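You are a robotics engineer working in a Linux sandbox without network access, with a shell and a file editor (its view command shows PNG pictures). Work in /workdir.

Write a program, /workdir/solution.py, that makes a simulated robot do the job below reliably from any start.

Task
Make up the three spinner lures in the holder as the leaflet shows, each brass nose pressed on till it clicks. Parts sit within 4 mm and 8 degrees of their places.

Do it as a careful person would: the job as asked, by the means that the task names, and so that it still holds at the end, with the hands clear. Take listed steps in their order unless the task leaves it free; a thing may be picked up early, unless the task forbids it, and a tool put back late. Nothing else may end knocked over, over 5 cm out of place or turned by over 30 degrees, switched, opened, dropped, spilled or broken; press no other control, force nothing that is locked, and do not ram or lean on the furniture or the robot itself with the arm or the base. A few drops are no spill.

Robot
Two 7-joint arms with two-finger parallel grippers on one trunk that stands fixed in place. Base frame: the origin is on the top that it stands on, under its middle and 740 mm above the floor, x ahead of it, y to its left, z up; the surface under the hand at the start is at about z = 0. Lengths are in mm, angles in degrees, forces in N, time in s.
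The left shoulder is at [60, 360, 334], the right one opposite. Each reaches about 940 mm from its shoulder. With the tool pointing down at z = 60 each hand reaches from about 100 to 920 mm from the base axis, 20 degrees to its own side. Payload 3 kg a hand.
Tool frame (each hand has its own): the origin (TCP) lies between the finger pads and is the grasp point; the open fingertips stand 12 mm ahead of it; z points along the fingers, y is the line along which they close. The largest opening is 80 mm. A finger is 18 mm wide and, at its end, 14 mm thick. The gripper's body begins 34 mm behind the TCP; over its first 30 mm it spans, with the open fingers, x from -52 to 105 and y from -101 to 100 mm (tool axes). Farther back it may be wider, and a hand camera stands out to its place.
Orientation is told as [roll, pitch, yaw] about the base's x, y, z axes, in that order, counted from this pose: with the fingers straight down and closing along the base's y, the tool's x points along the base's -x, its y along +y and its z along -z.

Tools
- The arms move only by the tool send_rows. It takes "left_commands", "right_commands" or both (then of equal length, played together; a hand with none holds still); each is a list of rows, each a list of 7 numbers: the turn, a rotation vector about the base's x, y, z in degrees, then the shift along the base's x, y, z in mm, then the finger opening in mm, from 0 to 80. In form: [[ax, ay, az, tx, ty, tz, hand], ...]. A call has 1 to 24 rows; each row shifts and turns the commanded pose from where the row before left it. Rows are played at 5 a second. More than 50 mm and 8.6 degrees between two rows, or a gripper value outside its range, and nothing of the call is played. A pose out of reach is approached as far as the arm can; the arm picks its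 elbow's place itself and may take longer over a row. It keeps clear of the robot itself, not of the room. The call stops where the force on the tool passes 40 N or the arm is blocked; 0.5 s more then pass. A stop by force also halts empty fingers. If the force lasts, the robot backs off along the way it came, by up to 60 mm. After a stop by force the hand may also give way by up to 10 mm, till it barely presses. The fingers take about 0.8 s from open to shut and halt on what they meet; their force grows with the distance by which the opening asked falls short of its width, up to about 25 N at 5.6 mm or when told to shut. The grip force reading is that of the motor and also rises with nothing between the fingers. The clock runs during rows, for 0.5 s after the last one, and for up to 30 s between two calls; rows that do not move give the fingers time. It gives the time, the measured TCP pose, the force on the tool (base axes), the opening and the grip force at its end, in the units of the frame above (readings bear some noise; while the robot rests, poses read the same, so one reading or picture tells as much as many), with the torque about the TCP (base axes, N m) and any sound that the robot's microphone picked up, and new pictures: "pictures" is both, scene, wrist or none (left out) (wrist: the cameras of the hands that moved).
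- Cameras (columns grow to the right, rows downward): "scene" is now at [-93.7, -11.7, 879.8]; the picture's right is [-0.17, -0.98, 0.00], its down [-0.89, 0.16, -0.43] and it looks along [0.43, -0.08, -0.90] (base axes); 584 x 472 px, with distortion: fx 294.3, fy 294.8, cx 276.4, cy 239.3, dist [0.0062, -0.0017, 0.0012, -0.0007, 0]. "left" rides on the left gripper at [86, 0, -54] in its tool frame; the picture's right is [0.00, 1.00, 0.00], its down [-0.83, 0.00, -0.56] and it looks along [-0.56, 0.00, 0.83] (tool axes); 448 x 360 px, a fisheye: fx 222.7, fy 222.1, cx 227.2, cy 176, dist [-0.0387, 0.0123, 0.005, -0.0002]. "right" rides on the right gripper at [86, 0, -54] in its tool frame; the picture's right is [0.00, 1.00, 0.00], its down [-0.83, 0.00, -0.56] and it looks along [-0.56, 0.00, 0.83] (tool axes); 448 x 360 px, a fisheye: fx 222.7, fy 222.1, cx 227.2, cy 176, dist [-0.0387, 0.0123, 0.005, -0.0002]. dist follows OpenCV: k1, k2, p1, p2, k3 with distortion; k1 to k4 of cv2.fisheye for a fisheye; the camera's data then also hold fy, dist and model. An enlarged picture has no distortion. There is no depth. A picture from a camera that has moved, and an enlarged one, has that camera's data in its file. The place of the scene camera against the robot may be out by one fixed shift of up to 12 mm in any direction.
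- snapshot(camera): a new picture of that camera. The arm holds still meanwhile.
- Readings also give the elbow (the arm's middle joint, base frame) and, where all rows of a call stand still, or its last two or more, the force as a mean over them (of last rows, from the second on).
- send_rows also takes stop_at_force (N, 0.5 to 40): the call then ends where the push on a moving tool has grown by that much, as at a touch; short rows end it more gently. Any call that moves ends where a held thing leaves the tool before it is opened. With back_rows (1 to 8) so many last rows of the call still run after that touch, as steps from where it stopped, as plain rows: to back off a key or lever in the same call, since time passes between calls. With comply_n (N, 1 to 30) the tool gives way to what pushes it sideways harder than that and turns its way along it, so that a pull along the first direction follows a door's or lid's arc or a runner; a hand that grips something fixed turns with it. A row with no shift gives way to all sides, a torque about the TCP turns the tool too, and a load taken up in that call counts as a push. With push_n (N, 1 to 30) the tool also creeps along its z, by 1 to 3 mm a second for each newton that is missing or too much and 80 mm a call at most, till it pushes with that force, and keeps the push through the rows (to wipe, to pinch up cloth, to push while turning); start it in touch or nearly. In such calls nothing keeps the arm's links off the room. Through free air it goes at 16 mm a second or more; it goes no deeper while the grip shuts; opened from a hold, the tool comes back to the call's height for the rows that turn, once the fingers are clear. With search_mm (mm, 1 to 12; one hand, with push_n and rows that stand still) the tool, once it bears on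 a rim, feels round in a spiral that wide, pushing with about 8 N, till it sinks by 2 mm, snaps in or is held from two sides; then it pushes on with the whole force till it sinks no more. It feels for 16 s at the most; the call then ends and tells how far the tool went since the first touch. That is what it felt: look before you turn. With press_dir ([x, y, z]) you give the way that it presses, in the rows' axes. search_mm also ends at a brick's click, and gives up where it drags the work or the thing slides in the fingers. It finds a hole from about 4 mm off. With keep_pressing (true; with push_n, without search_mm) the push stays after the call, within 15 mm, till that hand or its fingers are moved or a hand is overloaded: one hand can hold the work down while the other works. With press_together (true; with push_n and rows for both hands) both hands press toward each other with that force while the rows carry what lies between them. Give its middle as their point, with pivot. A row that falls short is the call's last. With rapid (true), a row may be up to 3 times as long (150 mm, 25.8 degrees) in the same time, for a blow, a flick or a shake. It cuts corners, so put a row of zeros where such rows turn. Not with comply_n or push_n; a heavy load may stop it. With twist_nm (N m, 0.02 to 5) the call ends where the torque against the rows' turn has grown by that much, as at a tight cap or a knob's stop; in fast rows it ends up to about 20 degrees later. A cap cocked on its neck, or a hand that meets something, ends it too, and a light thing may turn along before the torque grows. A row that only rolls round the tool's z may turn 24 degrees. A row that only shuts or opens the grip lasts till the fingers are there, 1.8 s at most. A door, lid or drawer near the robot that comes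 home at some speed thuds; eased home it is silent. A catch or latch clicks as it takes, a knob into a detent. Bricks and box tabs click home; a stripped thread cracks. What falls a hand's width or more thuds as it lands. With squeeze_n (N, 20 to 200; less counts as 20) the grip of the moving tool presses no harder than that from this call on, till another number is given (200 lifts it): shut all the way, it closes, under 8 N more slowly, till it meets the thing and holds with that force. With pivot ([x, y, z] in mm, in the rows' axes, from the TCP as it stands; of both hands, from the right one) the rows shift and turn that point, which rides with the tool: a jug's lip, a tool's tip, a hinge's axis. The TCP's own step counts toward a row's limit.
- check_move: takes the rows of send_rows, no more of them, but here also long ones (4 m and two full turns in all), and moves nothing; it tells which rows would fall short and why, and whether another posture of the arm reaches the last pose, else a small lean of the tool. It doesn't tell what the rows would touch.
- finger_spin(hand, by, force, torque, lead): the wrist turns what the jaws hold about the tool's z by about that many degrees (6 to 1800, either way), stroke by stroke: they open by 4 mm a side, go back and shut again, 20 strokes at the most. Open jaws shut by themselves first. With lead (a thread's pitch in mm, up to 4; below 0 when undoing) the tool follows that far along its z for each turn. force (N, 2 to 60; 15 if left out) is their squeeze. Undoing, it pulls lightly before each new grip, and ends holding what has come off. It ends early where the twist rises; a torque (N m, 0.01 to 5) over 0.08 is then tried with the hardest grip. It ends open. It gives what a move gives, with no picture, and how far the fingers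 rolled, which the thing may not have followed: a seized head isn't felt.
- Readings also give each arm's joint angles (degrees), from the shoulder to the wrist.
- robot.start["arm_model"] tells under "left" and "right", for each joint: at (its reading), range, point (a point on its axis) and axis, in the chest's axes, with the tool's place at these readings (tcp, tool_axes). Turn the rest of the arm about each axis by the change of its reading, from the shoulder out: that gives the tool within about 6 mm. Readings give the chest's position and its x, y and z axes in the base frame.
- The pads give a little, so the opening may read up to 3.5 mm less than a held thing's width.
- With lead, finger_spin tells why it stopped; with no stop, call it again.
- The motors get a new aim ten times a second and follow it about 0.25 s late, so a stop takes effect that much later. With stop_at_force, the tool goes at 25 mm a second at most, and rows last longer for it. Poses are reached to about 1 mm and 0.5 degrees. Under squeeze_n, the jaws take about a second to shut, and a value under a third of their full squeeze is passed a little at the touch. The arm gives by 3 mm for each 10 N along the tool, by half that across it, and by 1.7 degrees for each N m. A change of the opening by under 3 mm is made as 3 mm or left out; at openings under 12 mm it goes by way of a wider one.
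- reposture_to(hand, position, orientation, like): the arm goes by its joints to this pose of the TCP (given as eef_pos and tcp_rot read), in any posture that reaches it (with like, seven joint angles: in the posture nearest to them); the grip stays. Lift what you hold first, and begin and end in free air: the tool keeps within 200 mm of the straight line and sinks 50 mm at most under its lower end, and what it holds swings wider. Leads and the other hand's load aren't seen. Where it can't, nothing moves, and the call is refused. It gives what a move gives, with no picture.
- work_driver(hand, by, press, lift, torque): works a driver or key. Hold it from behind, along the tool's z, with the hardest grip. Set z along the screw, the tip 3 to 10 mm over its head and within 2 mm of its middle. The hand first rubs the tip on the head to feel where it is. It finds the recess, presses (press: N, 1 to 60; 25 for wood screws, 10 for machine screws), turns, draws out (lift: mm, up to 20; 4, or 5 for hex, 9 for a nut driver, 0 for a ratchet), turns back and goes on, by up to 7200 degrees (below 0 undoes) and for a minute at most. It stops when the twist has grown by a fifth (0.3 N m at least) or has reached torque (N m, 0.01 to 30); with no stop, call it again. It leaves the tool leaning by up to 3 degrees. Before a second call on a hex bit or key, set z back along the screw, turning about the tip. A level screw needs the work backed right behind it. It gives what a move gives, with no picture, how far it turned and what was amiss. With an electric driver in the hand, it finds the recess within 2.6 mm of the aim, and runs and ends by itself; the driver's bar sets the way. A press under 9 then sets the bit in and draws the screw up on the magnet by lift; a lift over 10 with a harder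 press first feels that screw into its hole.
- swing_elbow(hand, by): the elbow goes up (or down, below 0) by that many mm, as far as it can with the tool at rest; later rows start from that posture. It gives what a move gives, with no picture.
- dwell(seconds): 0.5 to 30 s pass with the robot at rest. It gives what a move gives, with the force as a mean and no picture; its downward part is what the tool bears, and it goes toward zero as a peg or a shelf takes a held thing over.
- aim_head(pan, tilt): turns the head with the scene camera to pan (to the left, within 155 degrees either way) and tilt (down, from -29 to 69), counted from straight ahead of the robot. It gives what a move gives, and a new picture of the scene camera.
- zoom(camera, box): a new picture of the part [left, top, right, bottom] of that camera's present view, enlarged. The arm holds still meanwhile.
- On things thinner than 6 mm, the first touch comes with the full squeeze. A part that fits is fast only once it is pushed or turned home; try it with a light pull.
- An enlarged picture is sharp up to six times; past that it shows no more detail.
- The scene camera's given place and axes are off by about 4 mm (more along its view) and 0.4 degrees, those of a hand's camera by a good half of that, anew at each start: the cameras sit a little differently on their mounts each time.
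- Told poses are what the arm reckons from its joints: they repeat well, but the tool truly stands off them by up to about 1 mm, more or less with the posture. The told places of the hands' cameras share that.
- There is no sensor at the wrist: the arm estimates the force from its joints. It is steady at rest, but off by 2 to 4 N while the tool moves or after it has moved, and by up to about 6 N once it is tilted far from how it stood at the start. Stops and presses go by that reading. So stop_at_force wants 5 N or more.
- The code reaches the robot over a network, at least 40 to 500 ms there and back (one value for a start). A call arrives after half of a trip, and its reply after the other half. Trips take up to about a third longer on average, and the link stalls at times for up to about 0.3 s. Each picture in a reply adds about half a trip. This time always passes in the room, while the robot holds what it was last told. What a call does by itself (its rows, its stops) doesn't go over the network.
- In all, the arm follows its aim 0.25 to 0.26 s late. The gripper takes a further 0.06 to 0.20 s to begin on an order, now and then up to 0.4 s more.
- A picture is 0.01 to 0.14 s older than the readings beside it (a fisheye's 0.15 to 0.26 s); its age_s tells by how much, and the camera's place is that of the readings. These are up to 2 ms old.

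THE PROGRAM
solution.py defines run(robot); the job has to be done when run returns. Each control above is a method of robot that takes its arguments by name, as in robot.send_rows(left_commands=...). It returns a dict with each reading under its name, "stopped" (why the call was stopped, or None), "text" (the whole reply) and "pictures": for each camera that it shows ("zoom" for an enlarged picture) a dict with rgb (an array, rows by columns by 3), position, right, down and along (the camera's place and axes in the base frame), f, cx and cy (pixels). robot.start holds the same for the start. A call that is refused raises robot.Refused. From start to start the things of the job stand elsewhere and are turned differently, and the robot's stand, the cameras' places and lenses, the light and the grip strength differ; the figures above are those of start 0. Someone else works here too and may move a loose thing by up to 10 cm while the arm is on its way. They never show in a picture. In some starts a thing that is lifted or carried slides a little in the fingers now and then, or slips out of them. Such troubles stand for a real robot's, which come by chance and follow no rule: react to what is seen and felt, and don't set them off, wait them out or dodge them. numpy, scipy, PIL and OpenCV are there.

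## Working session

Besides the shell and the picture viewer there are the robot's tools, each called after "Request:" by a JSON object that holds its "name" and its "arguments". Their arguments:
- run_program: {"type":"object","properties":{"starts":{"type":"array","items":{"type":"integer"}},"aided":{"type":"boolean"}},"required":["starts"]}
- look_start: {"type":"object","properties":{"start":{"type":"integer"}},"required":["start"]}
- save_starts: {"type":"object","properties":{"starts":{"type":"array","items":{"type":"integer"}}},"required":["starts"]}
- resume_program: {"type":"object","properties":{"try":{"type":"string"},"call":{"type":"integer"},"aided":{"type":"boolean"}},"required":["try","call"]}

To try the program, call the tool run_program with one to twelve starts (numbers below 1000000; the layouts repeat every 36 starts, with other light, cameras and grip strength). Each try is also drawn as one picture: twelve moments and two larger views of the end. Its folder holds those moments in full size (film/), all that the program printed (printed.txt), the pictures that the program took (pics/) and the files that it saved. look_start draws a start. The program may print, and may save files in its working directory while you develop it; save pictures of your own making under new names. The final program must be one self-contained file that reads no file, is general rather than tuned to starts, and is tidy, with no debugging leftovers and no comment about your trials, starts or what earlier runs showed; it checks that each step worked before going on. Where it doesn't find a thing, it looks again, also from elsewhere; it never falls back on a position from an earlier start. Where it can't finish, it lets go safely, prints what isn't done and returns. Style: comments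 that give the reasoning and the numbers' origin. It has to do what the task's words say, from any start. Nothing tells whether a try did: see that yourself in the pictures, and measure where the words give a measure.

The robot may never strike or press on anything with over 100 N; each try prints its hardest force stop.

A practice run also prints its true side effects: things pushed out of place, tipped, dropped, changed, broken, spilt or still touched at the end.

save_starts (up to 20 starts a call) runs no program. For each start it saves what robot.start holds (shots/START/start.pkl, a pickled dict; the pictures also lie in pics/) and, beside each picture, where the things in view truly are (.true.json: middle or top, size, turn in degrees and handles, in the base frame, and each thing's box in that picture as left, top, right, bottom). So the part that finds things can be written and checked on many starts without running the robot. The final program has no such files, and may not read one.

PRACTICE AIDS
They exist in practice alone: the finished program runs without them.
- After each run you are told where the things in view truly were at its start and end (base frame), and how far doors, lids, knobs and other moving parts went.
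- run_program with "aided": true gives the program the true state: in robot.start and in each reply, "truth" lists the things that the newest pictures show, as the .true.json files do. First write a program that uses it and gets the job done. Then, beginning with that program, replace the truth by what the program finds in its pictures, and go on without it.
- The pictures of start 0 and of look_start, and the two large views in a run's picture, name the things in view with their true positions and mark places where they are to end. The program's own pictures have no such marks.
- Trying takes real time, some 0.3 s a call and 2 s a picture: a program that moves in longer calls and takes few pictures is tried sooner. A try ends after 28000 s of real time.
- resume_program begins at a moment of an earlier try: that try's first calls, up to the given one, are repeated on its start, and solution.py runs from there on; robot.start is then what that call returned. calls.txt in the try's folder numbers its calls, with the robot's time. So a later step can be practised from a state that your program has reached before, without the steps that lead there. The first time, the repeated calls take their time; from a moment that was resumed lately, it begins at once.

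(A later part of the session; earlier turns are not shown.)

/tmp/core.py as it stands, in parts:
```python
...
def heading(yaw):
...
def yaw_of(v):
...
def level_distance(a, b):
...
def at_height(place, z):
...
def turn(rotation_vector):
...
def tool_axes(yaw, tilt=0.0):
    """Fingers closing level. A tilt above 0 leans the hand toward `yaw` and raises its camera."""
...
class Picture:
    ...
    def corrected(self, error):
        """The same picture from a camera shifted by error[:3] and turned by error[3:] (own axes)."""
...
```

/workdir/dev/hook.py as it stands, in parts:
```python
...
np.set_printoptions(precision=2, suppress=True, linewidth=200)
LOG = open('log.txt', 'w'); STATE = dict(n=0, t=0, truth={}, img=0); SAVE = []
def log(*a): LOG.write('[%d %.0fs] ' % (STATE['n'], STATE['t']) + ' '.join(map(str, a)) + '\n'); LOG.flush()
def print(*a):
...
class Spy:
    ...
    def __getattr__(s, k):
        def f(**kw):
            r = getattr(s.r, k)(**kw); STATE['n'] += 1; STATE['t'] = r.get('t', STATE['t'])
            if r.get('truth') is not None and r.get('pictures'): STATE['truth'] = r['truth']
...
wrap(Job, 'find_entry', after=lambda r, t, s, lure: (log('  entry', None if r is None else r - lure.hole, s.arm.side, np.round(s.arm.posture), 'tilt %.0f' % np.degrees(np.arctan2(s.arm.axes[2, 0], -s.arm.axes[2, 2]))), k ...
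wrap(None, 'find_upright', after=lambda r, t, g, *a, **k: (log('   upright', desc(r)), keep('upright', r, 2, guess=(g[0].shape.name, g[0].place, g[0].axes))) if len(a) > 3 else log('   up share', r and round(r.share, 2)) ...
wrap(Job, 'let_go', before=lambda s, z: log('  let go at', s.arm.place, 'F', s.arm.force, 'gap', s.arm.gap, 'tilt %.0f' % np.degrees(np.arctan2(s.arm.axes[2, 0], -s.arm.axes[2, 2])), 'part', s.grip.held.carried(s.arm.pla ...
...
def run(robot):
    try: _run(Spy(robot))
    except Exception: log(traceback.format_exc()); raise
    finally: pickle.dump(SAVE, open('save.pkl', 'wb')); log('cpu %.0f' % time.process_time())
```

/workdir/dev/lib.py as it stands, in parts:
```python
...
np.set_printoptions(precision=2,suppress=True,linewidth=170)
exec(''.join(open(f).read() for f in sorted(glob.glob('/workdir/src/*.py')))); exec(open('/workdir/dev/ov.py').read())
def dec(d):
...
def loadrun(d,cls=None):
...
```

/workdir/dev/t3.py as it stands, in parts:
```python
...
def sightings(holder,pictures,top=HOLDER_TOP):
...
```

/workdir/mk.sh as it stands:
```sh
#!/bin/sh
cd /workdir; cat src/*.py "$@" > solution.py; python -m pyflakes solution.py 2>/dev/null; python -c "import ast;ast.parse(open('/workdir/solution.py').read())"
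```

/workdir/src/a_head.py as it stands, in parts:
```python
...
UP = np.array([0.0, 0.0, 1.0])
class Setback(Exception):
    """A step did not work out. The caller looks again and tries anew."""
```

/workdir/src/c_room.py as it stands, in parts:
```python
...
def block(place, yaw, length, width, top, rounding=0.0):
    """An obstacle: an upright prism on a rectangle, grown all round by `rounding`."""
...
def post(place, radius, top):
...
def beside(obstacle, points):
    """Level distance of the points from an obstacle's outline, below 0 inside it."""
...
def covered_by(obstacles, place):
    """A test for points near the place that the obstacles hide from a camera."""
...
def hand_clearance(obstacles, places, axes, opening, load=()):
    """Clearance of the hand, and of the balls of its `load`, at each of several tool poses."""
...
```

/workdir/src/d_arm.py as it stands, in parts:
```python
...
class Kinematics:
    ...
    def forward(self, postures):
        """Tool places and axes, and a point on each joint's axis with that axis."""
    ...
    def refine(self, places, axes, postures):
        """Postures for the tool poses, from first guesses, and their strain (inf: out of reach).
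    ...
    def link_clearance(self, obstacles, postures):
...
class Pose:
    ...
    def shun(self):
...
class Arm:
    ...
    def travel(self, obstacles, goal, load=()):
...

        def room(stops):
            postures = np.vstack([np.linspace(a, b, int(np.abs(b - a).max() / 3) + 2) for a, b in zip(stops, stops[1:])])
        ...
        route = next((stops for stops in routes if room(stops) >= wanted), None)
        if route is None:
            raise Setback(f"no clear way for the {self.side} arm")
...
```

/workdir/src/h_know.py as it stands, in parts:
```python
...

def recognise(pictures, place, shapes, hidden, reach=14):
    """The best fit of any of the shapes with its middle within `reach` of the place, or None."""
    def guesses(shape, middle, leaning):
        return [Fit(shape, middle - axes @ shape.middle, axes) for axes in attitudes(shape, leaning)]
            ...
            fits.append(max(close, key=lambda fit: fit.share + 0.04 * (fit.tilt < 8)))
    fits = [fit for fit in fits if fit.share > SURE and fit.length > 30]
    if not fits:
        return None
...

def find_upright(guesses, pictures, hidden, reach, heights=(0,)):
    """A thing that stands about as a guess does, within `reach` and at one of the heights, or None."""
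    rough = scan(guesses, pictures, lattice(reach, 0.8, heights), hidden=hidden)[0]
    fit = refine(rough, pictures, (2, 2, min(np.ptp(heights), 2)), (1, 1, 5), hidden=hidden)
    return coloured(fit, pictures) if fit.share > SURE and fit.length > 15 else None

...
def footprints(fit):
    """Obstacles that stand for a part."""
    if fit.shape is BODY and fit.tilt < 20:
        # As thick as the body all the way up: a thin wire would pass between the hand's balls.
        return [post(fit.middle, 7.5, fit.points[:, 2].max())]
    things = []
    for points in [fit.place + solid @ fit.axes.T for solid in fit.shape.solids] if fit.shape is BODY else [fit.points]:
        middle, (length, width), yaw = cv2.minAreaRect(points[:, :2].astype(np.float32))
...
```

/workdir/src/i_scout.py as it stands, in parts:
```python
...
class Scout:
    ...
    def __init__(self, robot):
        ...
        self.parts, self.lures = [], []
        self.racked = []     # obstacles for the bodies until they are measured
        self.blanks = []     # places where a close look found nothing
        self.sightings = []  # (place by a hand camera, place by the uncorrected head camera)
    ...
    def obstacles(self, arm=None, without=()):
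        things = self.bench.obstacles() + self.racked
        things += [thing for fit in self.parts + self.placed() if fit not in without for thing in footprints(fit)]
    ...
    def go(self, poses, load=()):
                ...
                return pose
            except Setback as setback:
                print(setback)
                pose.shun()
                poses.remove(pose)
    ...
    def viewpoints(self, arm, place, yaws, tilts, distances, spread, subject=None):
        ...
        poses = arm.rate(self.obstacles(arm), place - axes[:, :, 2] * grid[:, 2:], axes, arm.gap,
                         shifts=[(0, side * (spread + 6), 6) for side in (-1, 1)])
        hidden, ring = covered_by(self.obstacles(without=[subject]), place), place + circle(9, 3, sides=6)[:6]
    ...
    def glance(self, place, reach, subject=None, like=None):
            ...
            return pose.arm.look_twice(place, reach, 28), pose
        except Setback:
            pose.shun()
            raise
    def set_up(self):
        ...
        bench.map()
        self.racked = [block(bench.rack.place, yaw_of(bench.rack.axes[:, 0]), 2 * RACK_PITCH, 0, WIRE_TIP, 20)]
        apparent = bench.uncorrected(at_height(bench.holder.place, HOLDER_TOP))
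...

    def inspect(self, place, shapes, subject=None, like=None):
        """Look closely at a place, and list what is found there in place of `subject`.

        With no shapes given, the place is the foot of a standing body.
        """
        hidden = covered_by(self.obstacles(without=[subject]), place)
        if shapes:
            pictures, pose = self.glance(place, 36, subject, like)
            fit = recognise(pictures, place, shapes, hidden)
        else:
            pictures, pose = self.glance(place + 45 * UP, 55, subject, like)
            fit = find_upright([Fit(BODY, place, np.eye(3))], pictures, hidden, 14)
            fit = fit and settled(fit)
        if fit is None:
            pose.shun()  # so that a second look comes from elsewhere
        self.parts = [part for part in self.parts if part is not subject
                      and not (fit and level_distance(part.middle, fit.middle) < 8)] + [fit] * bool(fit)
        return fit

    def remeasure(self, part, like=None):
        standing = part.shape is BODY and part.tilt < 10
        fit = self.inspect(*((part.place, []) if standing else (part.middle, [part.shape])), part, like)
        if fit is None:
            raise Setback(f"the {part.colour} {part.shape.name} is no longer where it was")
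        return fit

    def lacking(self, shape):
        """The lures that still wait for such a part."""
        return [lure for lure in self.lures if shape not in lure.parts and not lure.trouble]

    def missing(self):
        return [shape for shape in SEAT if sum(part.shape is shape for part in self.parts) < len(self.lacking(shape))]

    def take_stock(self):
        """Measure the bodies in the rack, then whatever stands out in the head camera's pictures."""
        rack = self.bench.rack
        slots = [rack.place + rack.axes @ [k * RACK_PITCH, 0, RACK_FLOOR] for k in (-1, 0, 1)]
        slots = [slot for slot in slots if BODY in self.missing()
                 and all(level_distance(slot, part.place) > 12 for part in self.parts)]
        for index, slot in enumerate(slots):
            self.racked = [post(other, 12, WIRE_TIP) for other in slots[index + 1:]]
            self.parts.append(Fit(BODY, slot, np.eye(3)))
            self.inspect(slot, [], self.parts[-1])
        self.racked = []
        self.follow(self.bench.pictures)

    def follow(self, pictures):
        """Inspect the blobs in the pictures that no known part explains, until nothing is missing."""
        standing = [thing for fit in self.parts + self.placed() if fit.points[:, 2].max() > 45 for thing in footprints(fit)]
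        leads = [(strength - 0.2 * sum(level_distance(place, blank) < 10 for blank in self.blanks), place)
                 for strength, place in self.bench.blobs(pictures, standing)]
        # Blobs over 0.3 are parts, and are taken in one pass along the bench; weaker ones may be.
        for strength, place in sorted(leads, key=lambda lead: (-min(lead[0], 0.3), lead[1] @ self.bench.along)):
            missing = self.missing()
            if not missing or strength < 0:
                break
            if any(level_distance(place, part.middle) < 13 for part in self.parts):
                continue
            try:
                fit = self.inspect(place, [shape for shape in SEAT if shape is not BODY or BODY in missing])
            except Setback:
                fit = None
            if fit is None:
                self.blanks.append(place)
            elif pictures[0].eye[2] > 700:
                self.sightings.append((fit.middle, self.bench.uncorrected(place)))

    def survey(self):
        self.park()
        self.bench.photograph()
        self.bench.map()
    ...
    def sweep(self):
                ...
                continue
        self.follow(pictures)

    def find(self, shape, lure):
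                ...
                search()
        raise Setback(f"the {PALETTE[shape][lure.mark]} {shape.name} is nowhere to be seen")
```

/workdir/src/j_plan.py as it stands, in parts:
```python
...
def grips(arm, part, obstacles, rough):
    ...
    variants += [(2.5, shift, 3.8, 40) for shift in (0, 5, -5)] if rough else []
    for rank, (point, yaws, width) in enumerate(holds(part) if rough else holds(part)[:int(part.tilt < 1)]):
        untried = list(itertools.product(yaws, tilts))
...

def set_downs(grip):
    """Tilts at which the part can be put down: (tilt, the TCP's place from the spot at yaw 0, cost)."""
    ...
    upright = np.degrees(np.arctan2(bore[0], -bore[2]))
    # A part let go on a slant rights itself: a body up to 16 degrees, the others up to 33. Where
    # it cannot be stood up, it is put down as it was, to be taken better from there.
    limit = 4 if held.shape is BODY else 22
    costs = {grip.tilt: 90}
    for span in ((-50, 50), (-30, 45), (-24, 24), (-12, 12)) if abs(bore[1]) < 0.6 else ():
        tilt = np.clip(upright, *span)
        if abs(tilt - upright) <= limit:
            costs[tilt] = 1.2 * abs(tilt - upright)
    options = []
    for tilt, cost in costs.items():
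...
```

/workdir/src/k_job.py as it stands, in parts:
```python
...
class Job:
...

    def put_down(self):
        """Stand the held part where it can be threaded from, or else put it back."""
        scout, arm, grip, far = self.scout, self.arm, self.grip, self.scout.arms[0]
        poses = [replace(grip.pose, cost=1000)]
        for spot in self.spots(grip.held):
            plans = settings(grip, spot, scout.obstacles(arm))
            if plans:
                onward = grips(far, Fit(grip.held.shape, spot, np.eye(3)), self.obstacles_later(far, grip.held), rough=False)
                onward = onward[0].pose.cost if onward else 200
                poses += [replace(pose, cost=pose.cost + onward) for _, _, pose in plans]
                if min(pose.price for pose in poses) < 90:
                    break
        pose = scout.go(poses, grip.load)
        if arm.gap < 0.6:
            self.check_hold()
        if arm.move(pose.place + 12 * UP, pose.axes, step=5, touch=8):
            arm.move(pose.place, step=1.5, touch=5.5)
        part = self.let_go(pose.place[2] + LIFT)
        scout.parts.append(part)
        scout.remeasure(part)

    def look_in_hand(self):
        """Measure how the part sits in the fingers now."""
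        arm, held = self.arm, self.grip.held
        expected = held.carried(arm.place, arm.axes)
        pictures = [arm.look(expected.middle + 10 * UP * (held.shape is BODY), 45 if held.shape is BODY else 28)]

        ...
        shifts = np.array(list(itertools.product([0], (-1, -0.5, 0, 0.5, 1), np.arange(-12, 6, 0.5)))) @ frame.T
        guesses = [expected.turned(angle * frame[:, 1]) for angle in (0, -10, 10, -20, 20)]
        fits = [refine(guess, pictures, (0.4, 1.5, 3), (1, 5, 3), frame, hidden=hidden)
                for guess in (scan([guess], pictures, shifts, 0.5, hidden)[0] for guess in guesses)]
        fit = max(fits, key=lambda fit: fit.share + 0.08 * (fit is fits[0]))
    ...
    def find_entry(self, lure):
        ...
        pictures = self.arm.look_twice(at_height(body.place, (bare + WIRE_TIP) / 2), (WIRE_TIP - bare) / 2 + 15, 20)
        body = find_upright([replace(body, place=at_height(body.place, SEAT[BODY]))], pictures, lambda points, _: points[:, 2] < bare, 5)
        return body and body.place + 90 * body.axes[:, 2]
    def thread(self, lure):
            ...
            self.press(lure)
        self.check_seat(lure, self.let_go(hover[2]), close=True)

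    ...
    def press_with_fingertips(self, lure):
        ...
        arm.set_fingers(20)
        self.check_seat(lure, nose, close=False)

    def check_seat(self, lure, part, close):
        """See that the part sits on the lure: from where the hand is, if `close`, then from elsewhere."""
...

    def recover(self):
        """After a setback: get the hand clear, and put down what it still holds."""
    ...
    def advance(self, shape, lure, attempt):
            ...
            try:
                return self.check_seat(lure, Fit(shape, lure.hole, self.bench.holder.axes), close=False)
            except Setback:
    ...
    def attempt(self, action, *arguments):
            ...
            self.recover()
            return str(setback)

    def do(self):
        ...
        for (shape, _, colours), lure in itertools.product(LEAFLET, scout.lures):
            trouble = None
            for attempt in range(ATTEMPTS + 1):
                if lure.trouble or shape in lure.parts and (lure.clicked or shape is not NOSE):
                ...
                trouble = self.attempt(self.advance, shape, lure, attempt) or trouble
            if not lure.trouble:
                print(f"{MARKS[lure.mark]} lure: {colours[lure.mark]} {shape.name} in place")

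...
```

```bash
cd /workdir; python - <<'E'
def sub(p,*pairs):
    p='/workdir/src/'+p; s=open(p).read()
    for a,b in pairs:
        assert s.count(a)==1,(p,a,s.count(a)); s=s.replace(a,b)
    open(p,'w').write(s)
def between(p,a,b,new):
    p='/workdir/src/'+p; s=open(p).read(); i=s.index(a); j=s.index(b,i) if b else len(s); open(p,'w').write(s[:i]+new+s[j:])
open('/workdir/dev/ed.py','w').write('''def sub(p,*pairs):
    p='/workdir/src/'+p; s=open(p).read()
    for a,b in pairs:
        assert s.count(a)==1,(p,a,s.count(a)); s=s.replace(a,b)
    open(p,'w').write(s)
def between(p,a,b,new):
    p='/workdir/src/'+p; s=open(p).read(); i=s.index(a); j=s.index(b,i) if b else len(s); open(p,'w').write(s[:i]+new+s[j:])
''')
sub('a_head.py',('''tries anew."""
''','''tries anew."""


class Lost(Setback):
    """A part was searched for everywhere in vain."""
'''))
between('d_arm.py','        def room(stops):','        if route is None:','''        def room(postures, things):
            way, way_axes, _, _ = self.joints.forward(postures)
            return min(hand_clearance(things, way, way_axes, self.gap, load).min(),
                       self.joints.link_clearance(things, postures).min())

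        # Keep 8 mm over and beside everything, or what the ends of the way leave of that.
        distant, close = [], []
        for thing in obstacles:
            taller = (*thing[:-1], thing[-1] + 8)
            if room(ends, [taller]) >= 8:
                distant.append(taller)
            else:
                close.append(([thing], min(room(ends, [thing]), 8) - 1))

        def clear(stops):
            postures = np.vstack([np.linspace(a, b, int(np.abs(b - a).max() / 2) + 4) for a, b in zip(stops, stops[1:])])
            return all(room(postures, things) >= wanted for things, wanted in [*close, (distant, 7)])

        route = next(filter(clear, routes), None)
''')
between('h_know.py','def recognise(','    def guesses(','''def recognise(pictures, place, shapes, obstacles, reach=14):
    """The best fit of any of the shapes with its middle within `reach` of the place, or None."""
    hidden = covered_by(obstacles, place)

''')
sub('h_know.py',('''    fits = [fit for fit in fits if fit.share > SURE and fit.length > 30]
''','''    # A straight edge can pass for a lying nose, but that nose would lie half inside something.
    fits = [fit for fit in fits if fit.share > SURE and fit.length > 30
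            and not any(beside(thing, fit.middle) < 2 and fit.middle[2] < thing[-1] for thing in obstacles)]
'''),('''def find_upright(guesses, pictures, hidden, reach, heights=(0,)):
    """A thing that stands about as a guess does, within `reach` and at one of the heights, or None."""
    rough = scan(guesses, pictures, lattice(reach, 0.8, heights), hidden=hidden)[0]
    fit = refine(rough, pictures, (2, 2, min(np.ptp(heights), 2)), (1, 1, 5), hidden=hidden)
''','''def find_standing(guesses, pictures, hidden, reach, heights=(0,), sway=1):
    """A thing that stands like a guess, give or take `sway` degrees, within `reach` and at one of the heights; or None."""
    rough = scan(guesses, pictures, lattice(reach, 0.8, heights), hidden=hidden)[0]
    fit = refine(rough, pictures, (2, 2, min(np.ptp(heights), 2)), (sway, sway, 5), hidden=hidden)
'''))
sub('i_scout.py',
('''        self.racked = []     # obstacles for the bodies until they are measured
''','''        self.unsure = []     # obstacles for bodies that may stand about unmeasured
'''),
("self.bench.obstacles() + self.racked","self.bench.obstacles() + self.unsure"),
("        self.racked = [block(","        self.unsure = [block("),
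('''            except Setback as setback:
                print(setback)
                pose.shun()''','''            except Setback:
                pose.shun()'''),
("shifts=[(0, side * (spread + 6), 6) for side in (-1, 1)])","shifts=[(0, y, 8) for y in np.linspace(-spread - 6, spread + 6, 5)])"),
("raise Setback(f\"the {PALETTE[shape][lure.mark]} {shape.name} is nowhere","raise Lost(f\"the {PALETTE[shape][lure.mark]} {shape.name} is nowhere"))
between('i_scout.py','    def inspect(self','    def lacking(','''    def inspect(self, place, shapes, subject=None, like=None):
        """Look closely at a place, and list what is found there in place of `subject`.

        With no shapes given, the place is the foot of a standing body.
        """
        obstacles = self.obstacles(without=[subject])
        if shapes:
            pictures, pose = self.glance(place, 36, subject, like)
            fit = recognise(pictures, place, shapes, obstacles)
        else:
            pictures, pose = self.glance(place + 45 * UP, 55, subject, like)
            hidden = covered_by([self.bench.outline(self.bench.rack)], place)
            # The rack's holes are wide enough for a body to lean by 15 degrees.
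            leans = [np.zeros(3)] + [lean * heading(yaw) for lean in (9, 14) for yaw in range(0, 360, 15)]
            fit = find_standing([Fit(BODY, place, turn(lean)) for lean in leans], pictures, hidden, 14, sway=2)
            fit = fit and settled(fit)
        if fit is None:
            pose.shun()  # so that a second look comes from elsewhere
        self.parts = [part for part in self.parts if part is not subject
                      and not (fit and level_distance(part.middle, fit.middle) < 8)] + [fit] * bool(fit)
        return fit

    def remeasure(self, part, like=None):
        standing = part.shape is BODY and part.tilt < 20
        fit = self.inspect(*((part.place, []) if standing else (part.middle, [part.shape])), part, like)
        if fit is None:
            self.unsure += [post(part.place, 30, WIRE_TIP)] * standing
            raise Setback(f"the {part.shape.name} is no longer where it was")
        return fit

''')
between('i_scout.py','    def take_stock(self','    def survey(','''    def take_stock(self):
        """Measure the bodies in the rack, then whatever stands out in the head camera's pictures."""
        rack = self.bench.rack
        slots = [rack.place + rack.axes @ [k * RACK_PITCH, 0, RACK_FLOOR] for k in (-1, 0, 1)]
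        slots = [slot for slot in slots if all(level_distance(slot, part.place) > 12 for part in self.parts)]
        for slot in slots:
            if BODY in self.missing():
                self.unsure = [post(other, 25, WIRE_TIP) for other in slots]
                self.inspect(slot, [])
        self.follow(self.bench.pictures)

    def follow(self, pictures, from_head=True):
        """Inspect the blobs in the pictures that no known part explains, until nothing is missing."""
        standing = [thing for fit in self.parts + self.placed() if fit.points[:, 2].max() > 45 for thing in footprints(fit)]
        leads = [(strength - 0.2 * sum(level_distance(place, blank) < 10 for blank in self.blanks), place)
                 for strength, place in self.bench.blobs(pictures, standing)]
        # Blobs over 0.3 are parts, and are taken in one pass along the bench; weaker ones may be.
        for strength, place in sorted(leads, key=lambda lead: (-min(lead[0], 0.3), lead[1] @ self.bench.along)):
            missing = self.missing()
            if BODY not in missing:
                self.unsure = []
            if not missing or strength < 0:
                break
            if any(beside(thing, place) < 6 for part in self.parts for thing in footprints(part)):
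                continue
            try:
                fit = self.inspect(place, [shape for shape in SEAT if shape is not BODY or BODY in missing])
            except Setback:
                fit = None
            if fit is None:
                self.blanks.append(place)
            elif from_head:
                self.sightings.append((fit.middle, self.bench.uncorrected(place)))
        if BODY not in self.missing():
            self.unsure = []

''')
sub('i_scout.py',("        self.follow(pictures)\n","        self.follow(pictures, from_head=False)\n"))
sub('h_know.py',('''    if fit.shape is BODY and fit.tilt < 20:
        # As thick as the body all the way up: a thin wire would pass between the hand's balls.
        return [post(fit.middle, 7.5, fit.points[:, 2].max())]
''','''    if fit.shape is BODY and fit.tilt < 20:
        # As thick as the body all the way up: a thin wire would pass between the hand's balls.
        wire = 90 * fit.axes[:, 2]
        return [block(fit.place + wire / 2, yaw_of(wire), np.hypot(*wire[:2]), 0, fit.points[:, 2].max(), 7.5)]
'''))
sub('j_plan.py',("holds(part)[:int(part.tilt < 1)]","holds(part)[:int(part.tilt < (20 if part.shape is BODY else 1))]"))
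between('k_job.py','    def put_down(self','    def look_in_hand','''    def put_down(self):
        """Put the held part where it can best be taken from again, standing if it can, or else back."""
        scout, arm, grip, far = self.scout, self.arm, self.grip, self.scout.arms[0]
        poses = [replace(grip.pose, cost=1000)]
        for spot in self.spots(grip.held):
            plans = sorted(settings(grip, spot, scout.obstacles(arm)), key=lambda plan: plan[0])
            standing = [pose for _, _, pose in plans if rights_itself(grip.held.carried(pose.place, pose.axes))]
            if standing:
                onward = grips(far, Fit(grip.held.shape, spot, np.eye(3)), self.obstacles_later(far, grip.held), rough=False)
                poses += [replace(pose, cost=pose.cost + (onward[0].pose.cost if onward else 200)) for pose in standing]
            else:
                for _, _, pose in plans[:12:2]:
                    onward, _ = self.shifting_grip(settled(grip.held.carried(pose.place, pose.axes)), scout.arms, later=True)
                    poses.append(replace(pose, cost=pose.cost + min(onward, 200) - 80))
            if min(pose.price for pose in poses) < 90:
                break
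        pose = scout.go(poses, grip.load)
        if arm.gap < 0.6:
            self.check_hold()
        if arm.move(pose.place + 12 * UP, pose.axes, step=5, touch=8):
            arm.move(pose.place, step=1.5, touch=5.5)
        part = self.let_go(pose.place[2] + LIFT)
        scout.parts.append(part)
        scout.remeasure(part)

''')
sub('j_plan.py',('''    # A part let go on a slant rights itself: a body up to 16 degrees, the others up to 33. Where
    # it cannot be stood up, it is put down as it was, to be taken better from there.
    limit = 4 if held.shape is BODY else 22
    costs = {grip.tilt: 90}
    for span in ((-50, 50), (-30, 45), (-24, 24), (-12, 12)) if abs(bore[1]) < 0.6 else ():
        tilt = np.clip(upright, *span)
        if abs(tilt - upright) <= limit:
            costs[tilt] = 1.2 * abs(tilt - upright)
''','''    costs = {grip.tilt: 90}  # where it cannot be stood up, it is put down as it was
    for span in ((-50, 50), (-30, 45), (-24, 24), (-12, 12)):
        tilt = np.clip(upright, *span)
        if rights_itself(held.carried(np.zeros(3), tool_axes(0, tilt))):
            costs[tilt] = 1.2 * abs(tilt - upright)
'''),('''def set_downs(grip):''','''def rights_itself(part):
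    """Whether a part let go like this comes to stand. A body tips at 9 degrees, the others past 33."""
    slant = part.tilt if part.shape in (NOSE, BODY) else min(part.tilt, 180 - part.tilt)
    return slant < (3 if part.shape is BODY else 23)


def set_downs(grip):'''))
sub('k_job.py',
('''        guesses = [expected.turned(angle * frame[:, 1]) for angle in (0, -10, 10, -20, 20)]
        fits = [refine(guess, pictures, (0.4, 1.5, 3), (1, 5, 3), frame, hidden=hidden)
''','''        sway = 0.7 if held.shape is BODY else 4
        guesses = [held.carried(arm.place, turn(k * 2.5 * sway * frame[:, 1]) @ arm.axes) for k in (0, -1, 1, -2, 2)]
        fits = [refine(guess, pictures, (0.4, 1.5, 3), (0.7, sway, 3), frame, hidden=hidden)
'''),
("body = find_upright([","body = find_standing(["),
("self.check_seat(lure, self.let_go(hover[2]), close=True)","self.check_seat(lure, self.let_go(max(hover[2], WIRE_TIP + 22) + 13 * (shape is NOSE)), close=True)"))
between('k_job.py','    def check_seat(self','    def recover(','''    def check_seat(self, lure, part, close=False):
        """See that the part sits on the lure: from where the hand is, if `close`, then from elsewhere."""
        shape, known = part.shape, part.shape in lure.parts
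        guess = Fit(shape, at_height(lure.hole, SEAT[shape]), turn(yaw_of(part.axes[:, 0]) * UP))
        guesses = [guess.turned(yaw * UP) for yaw in (range(0, 180, 10) if shape is PROPELLER else [0])]
        hidden = covered_by([self.bench.outline(self.bench.holder)], guess.place)
        middle, reach = (guess.place + 50 * UP, 50) if shape is BODY else (guess.middle, 34)
        lure.parts.setdefault(shape, guess)
        try:
            for here in (close, False):
                pictures = self.arm.look_twice(middle, reach, 20) if here else self.scout.glance(middle, reach, lure.parts[shape])[0]
                fit = find_standing(guesses, pictures, hidden, 4 + SEAT[shape] / 8, range(-4, 14), 1 if shape is BODY else 4)
                if fit:
                    break
        finally:
            if not known:
                del lure.parts[shape]
        if not fit:
            raise Setback(f"the {shape.name} is not to be seen on the {MARKS[lure.mark]} lure")
        lure.parts[shape] = fit
        if abs(fit.place[2] - SEAT[shape]) > 3.5:
            lure.trouble = f"its {shape.name} sits {fit.place[2] - SEAT[shape]:+.0f} mm off its height"

''')
sub('k_job.py',("Fit(shape, lure.hole, self.bench.holder.axes), close=False)","Fit(shape, lure.hole, self.bench.holder.axes))"),
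("self.check_seat(lure, nose, close=False)","self.check_seat(lure, nose)"),
("            return str(setback)\n","            return setback\n"))
between('k_job.py','            trouble = None\n','            if not lure.trouble:\n                print','''            setbacks = []
            for attempt in itertools.count():
                if lure.trouble or shape in lure.parts and (lure.clicked or shape is not NOSE):
                    break
                if attempt == ATTEMPTS or sum(isinstance(setback, Lost) for setback in setbacks) == 2:
                    lure.trouble = str(setbacks[-1]) if setbacks else f"its {shape.name} could not be fitted"
                else:
                    setbacks += filter(None, [self.attempt(self.advance, shape, lure, attempt)])
''')
E
sed -i "s/wrap(None, 'find_upright'/wrap(None, 'find_standing'/" dev/hook.py
python - <<'E'
p='/workdir/dev/hook.py'; s=open(p).read()
s=s.replace("            r = getattr(s.r, k)(**kw)","            if STATE['n'] > CAP: raise SystemExit('call cap')\n            r = getattr(s.r, k)(**kw)").replace("LOG = open(","CAP = 1150; LOG = open(")
s=s.replace("    except Exception: log(","    except SystemExit: log('CAP'); builtins.print('CAP')\n    except Exception: log(")
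s+='''
_travel = Arm.travel
def _t(s, obstacles, goal, load=()):
    try: _travel(s, obstacles, goal, load)
    except Setback as e: log('   travel:', e, np.round(s.posture), np.round(goal)); raise
Arm.travel = _t
'''
open(p,'w').write(s)
E
./mk.sh dev/hook.py
cat > dev/off.py <<'E'
# offline world from the truth of the saved runs: checks the planner on all shown layouts
exec(open('/workdir/dev/lib.py').read())
cal=pickle.load(open('/workdir/dev/cal.pkl','rb'))
def world(d):
    D,r,b=loadrun(d); job=Job(r); job.scout.bench=job.bench=b; s=job.scout
    c=np.mean([cal[d,k][6:8] for k in('left','right')],axis=0); shift=np.r_[c-b.holder.place[:2],0]
    for f in [b.holder,b.rack,*b.boards]: f.place=f.place+shift
    for a in s.arms: a.posture=a.home.copy(); a.gap=25; a.place=a.home_place
    s.lures=[Lure(k,b.holder.place+b.holder.axes@[(k-1)*60,0,24]) for k in range(3)]
    for l in D['looks']:
        P=[dec(p).corrected(cal[d,l['side']][:6]) for p in l['pics']]; X=l['place']+shift
        if l['strength']==1:
            f=find_standing([Fit(BODY,at_height(X,4),np.eye(3))],P,covered_by([b.outline(b.rack)],X),14); f=f and settled(f)
        else: f=recognise(P,X,[BIG_BEAD,SMALL_BEAD,PROPELLER,NOSE],b.obstacles())
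        if f and all(level_distance(f.middle,p.middle)>8 for p in s.parts): s.parts.append(f)
    return job
if __name__=='__main__':
    out={}
    for d in sorted(glob.glob('runs/01[678]*'),key=lambda s:s[-3:])[int(sys.argv[1])::2]:
        job=world(d); b=job.bench
        out[d]=dict(parts=[(p.shape.name,p.place,p.axes,p.mismatch,p.share) for p in job.scout.parts],big=[(f.place,f.axes) for f in [b.holder,b.rack,*b.boards]]); print(d,len(job.scout.parts),[round(p.tilt) for p in job.scout.parts],flush=True)
    pickle.dump(out,open('dev/world%s.pkl'%sys.argv[1],'wb'))
E
(OMP_NUM_THREADS=1 python dev/off.py 0 > /tmp/o0 2>&1 &); OMP_NUM_THREADS=1 timeout 570 python dev/off.py 1; cat /tmp/o0
```

```text
runs/017_start109 15 [0, 90, 0, 0, 0, 0, 0, 0, 0, 0, 90, 90, 0, 0, 0]
runs/016_start111 14 [0, 0, 0, 0, 0, 90, 0, 0, 90, 0, 0, 0, 0, 90]
runs/017_start113 15 [90, 90, 0, 0, 0, 0, 0, 0, 0, 0, 0, 0, 90, 0, 0]
runs/017_start115 14 [90, 0, 0, 0, 0, 90, 0, 0, 0, 0, 90, 90, 0, 0]
runs/017_start117 15 [0, 90, 0, 0, 0, 0, 0, 0, 90, 90, 0, 0, 0, 90, 0]
runs/018_start119 14 [0, 66, 0, 0, 0, 0, 0, 0, 0, 0, 0, 0, 90, 90]
runs/018_start121 12 [0, 0, 90, 0, 0, 0, 0, 0, 0, 0, 90, 90]
runs/018_start123 15 [90, 0, 0, 0, 0, 90, 0, 21, 0, 0, 0, 0, 0, 90, 0]
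runs/018_start125 15 [0, 0, 90, 0, 0, 0, 0, 0, 0, 0, 0, 90, 0, 90, 0]
runs/018_start127 13 [0, 0, 0, 0, 0, 90, 0, 90, 0, 90, 0, 0, 0]
runs/017_start108 15 [0, 0, 90, 0, 0, 0, 0, 0, 0, 0, 0, 0, 90, 0, 90]
runs/017_start110 15 [0, 0, 0, 90, 0, 0, 90, 0, 0, 0, 0, 0, 0, 90, 0]
runs/016_start112 14 [0, 90, 78, 90, 0, 0, 0, 0, 0, 0, 90, 0, 0, 0]
runs/017_start114 14 [90, 0, 0, 0, 0, 0, 0, 0, 0, 0, 0, 90, 90, 0]
runs/017_start116 15 [0, 90, 0, 0, 0, 0, 90, 0, 0, 90, 0, 0, 0, 0, 0]
runs/017_start118 13 [0, 0, 90, 0, 0, 0, 0, 0, 0, 12, 0, 90, 90]
runs/018_start120 13 [90, 0, 90, 0, 0, 0, 0, 0, 0, 90, 0, 0, 0]
runs/018_start122 13 [90, 0, 0, 0, 0, 0, 0, 90, 0, 0, 0, 90, 0]
runs/018_start124 15 [0, 0, 0, 90, 90, 0, 0, 0, 0, 0, 0, 0, 0, 0, 90]
runs/018_start126 15 [90, 90, 0, 0, 0, 7, 0, 0, 0, 0, 0, 0, 0, 0, 90]
```

```bash
cd /workdir; ls; wc -l src/*.py; cat mk.sh; cat dev/hook.py; cat dev/ed.py
```

```text
an1.py
an2.py
cam.py
dev
ex
ik_a.py
mk.sh
mont.py
pics
runs
shots
solution.py
src
st2.py
start0
stat1.py
tl.py
tl2.py
v
   27 src/a_head.py
   89 src/b_geom.py
   89 src/c_room.py
  247 src/d_arm.py
  231 src/e_fit.py
   62 src/f_things.py
  191 src/g_bench.py
  129 src/h_know.py
  267 src/i_scout.py
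  147 src/j_plan.py
  349 src/k_job.py
 1828 total
#!/bin/sh
cd /workdir; cat src/*.py "$@" > solution.py; python -m pyflakes solution.py 2>/dev/null; python -c "import ast;ast.parse(open('/workdir/solution.py').read())"


# ======================= development hooks (not part of the final program) =======================
import pickle, time, builtins, traceback
np.set_printoptions(precision=2, suppress=True, linewidth=200)
CAP = 1150; LOG = open('log.txt', 'w'); STATE = dict(n=0, t=0, truth={}, img=0); SAVE = []
def log(*a): LOG.write('[%d %.0fs] ' % (STATE['n'], STATE['t']) + ' '.join(map(str, a)) + '\n'); LOG.flush()
def print(*a):
    log('PRINT', *a)
    if 'in place' not in str(a[0]) and 'moving the' not in str(a[0]): builtins.print(*a)
def enc(p): return dict(png=cv2.imencode('.png', p.rgb)[1], eye=p.eye, axes=p.axes, focal=p.focal, centre=p.centre)
class Spy:
    def __init__(s, robot): s.r = robot; s.start = robot.start; s.Refused = robot.Refused
    def __getattr__(s, k):
        def f(**kw):
            if STATE['n'] > CAP: raise SystemExit('call cap')
            r = getattr(s.r, k)(**kw); STATE['n'] += 1; STATE['t'] = r.get('t', STATE['t'])
            if r.get('truth') is not None and r.get('pictures'): STATE['truth'] = r['truth']
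            if r.get('stopped'): log('   stopped:', r['stopped'][:90], [(sd, r[sd + '_eef_pos'], r[sd + '_contact_force']) for sd in ('left', 'right') if sd + '_commands' in kw or kw.get('hand') == sd])
            if r.get('heard'): log('   heard:', r['heard'])
            return r
        return f
def near_truth(fit):
    T = [t for t in STATE['truth'] or [] if fit.shape.name.split()[-1] in t['name'] and 'board' not in t['name']]
    c = fit.place + fit.axes[:, 2] * fit.shape.points[:, 2].max() / 2
    if not T: return None
    t = min(T, key=lambda t: np.linalg.norm(t['centre'] - c)); return t['name'], c - t['centre'], t['tilt']
def desc(fit):
    if fit is None: return 'None'
    return '%s %s share %.2f at %s tilt %.1f yaw %.0f | %s' % (fit.colour if fit.mismatch else '', fit.shape.name, fit.share, fit.place, fit.tilt, yaw_of(fit.axes[:, 0]), near_truth(fit))
def pdesc(p): return '%s cost %.0f room %.1f yaw %.0f tilt %.0f at %s q %s' % (p.arm.side, p.cost, p.room, yaw_of(p.axes[:, 1]) - 90, np.degrees(np.arctan2(p.axes[2, 0], -p.axes[2, 2])), p.place, np.round(p.posture))
RECENT = []
def keep(kind, fit, count, **more):
    SAVE.append(dict(kind=kind, n=STATE['n'], pics=[enc(p) for p in RECENT[-count:]], truth=STATE['truth'],
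                     fit=fit and (fit.shape.name, fit.place, fit.axes, fit.share), **more))
def wrap(owner, name, before=None, after=None):
    old = getattr(owner, name) if owner else globals()[name]
    def f(*a, **k):
        t = time.process_time()
        if before: before(*a, **k)
        r = old(*a, **k)
        if after: after(r, time.process_time() - t, *a, **k)
        return r
    setattr(owner, name, f) if owner else globals().__setitem__(name, f)
wrap(Arm, 'look', after=lambda r, t, *a, **k: RECENT.append(r))
wrap(Scout, 'calibrate', after=lambda r, t, s, arm: log('calibrated', arm.side, len(r), arm.camera_error, s.bench.holder.place, '%.0fs' % t))
wrap(Scout, 'correct_head', after=lambda r, t, s: log('head', s.bench.camera_error, len(s.sightings), 'rack', s.bench.rack.place, 'boards', [b.place for b in s.bench.boards]))
wrap(Scout, 'read_marks', after=lambda r, t, s, p: log('lures', [(l.mark, l.hole) for l in s.lures]))
wrap(Scout, 'survey', before=lambda s: log('SURVEY')); wrap(Scout, 'sweep', before=lambda s: log('SWEEP'))
wrap(Scout, 'inspect', after=lambda r, t, s, place, *a, **k: (log(' inspect', s.active.side, 'nw', np.round([place @ s.bench.inward, place @ s.bench.along]), desc(r), '%.0fs' % t), keep('inspect', r, 2, place=place)))
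wrap(Job, 'choose', after=lambda r, t, *a: log(' choose', r[1], r[0] and (r[0].opening, pdesc(r[0].pose)), '%.0fs' % t))
wrap(Job, 'pick', before=lambda s, part, g: log(' pick', part.shape.name, g.opening, pdesc(g.pose)), after=lambda r, t, s, *a: log('  gap', s.arm.gap, 'held', s.grip.held.place))
_held = {}
wrap(Job, 'look_in_hand', before=lambda s: _held.update(h=s.grip.held),
     after=lambda r, t, s: (log('  in hand', desc(r), 'moved', s.grip.held.middle - _held['h'].middle, 'gap', s.arm.gap, 'fitted' if s.grip.held is not _held['h'] else 'NOFIT'),
                            keep('hand', r, 1, held=(_held['h'].place, _held['h'].axes), tool=(s.arm.place, s.arm.axes), gap=s.arm.gap)))
wrap(Job, 'find_entry', after=lambda r, t, s, lure: (log('  entry', None if r is None else r - lure.hole, s.arm.side, np.round(s.arm.posture), 'tilt %.0f' % np.degrees(np.arctan2(s.arm.axes[2, 0], -s.arm.axes[2, 2]))), keep('entry', None, 2, entry=r, hole=lure.hole, stack=len(lure.parts))))
wrap(None, 'find_standing', after=lambda r, t, g, *a, **k: (log('   upright', desc(r)), keep('upright', r, 2, guess=(g[0].shape.name, g[0].place, g[0].axes))) if len(a) > 3 else log('   up share', r and round(r.share, 2)))
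wrap(Job, 'let_go', before=lambda s, z: log('  let go at', s.arm.place, 'F', s.arm.force, 'gap', s.arm.gap, 'tilt %.0f' % np.degrees(np.arctan2(s.arm.axes[2, 0], -s.arm.axes[2, 2])), 'part', s.grip.held.carried(s.arm.place, s.arm.axes).place, 'tilt %.0f' % s.grip.held.carried(s.arm.place, s.arm.axes).tilt))
wrap(Job, 'press', after=lambda r, t, s, lure: log('  pressed', lure.clicked, s.arm.place))
_run = run
def run(robot):
    try: _run(Spy(robot))
    except SystemExit: log('CAP'); builtins.print('CAP')
    except Exception: log(traceback.format_exc()); raise
    finally: pickle.dump(SAVE, open('save.pkl', 'wb')); log('cpu %.0f' % time.process_time())

_travel = Arm.travel
def _t(s, obstacles, goal, load=()):
    try: _travel(s, obstacles, goal, load)
    except Setback as e: log('   travel:', e, np.round(s.posture), np.round(goal)); raise
Arm.travel = _t
def sub(p,*pairs):
    p='/workdir/src/'+p; s=open(p).read()
    for a,b in pairs:
        assert s.count(a)==1,(p,a,s.count(a)); s=s.replace(a,b)
    open(p,'w').write(s)
def between(p,a,b,new):
    p='/workdir/src/'+p; s=open(p).read(); i=s.index(a); j=s.index(b,i) if b else len(s); open(p,'w').write(s[:i]+new+s[j:])
```

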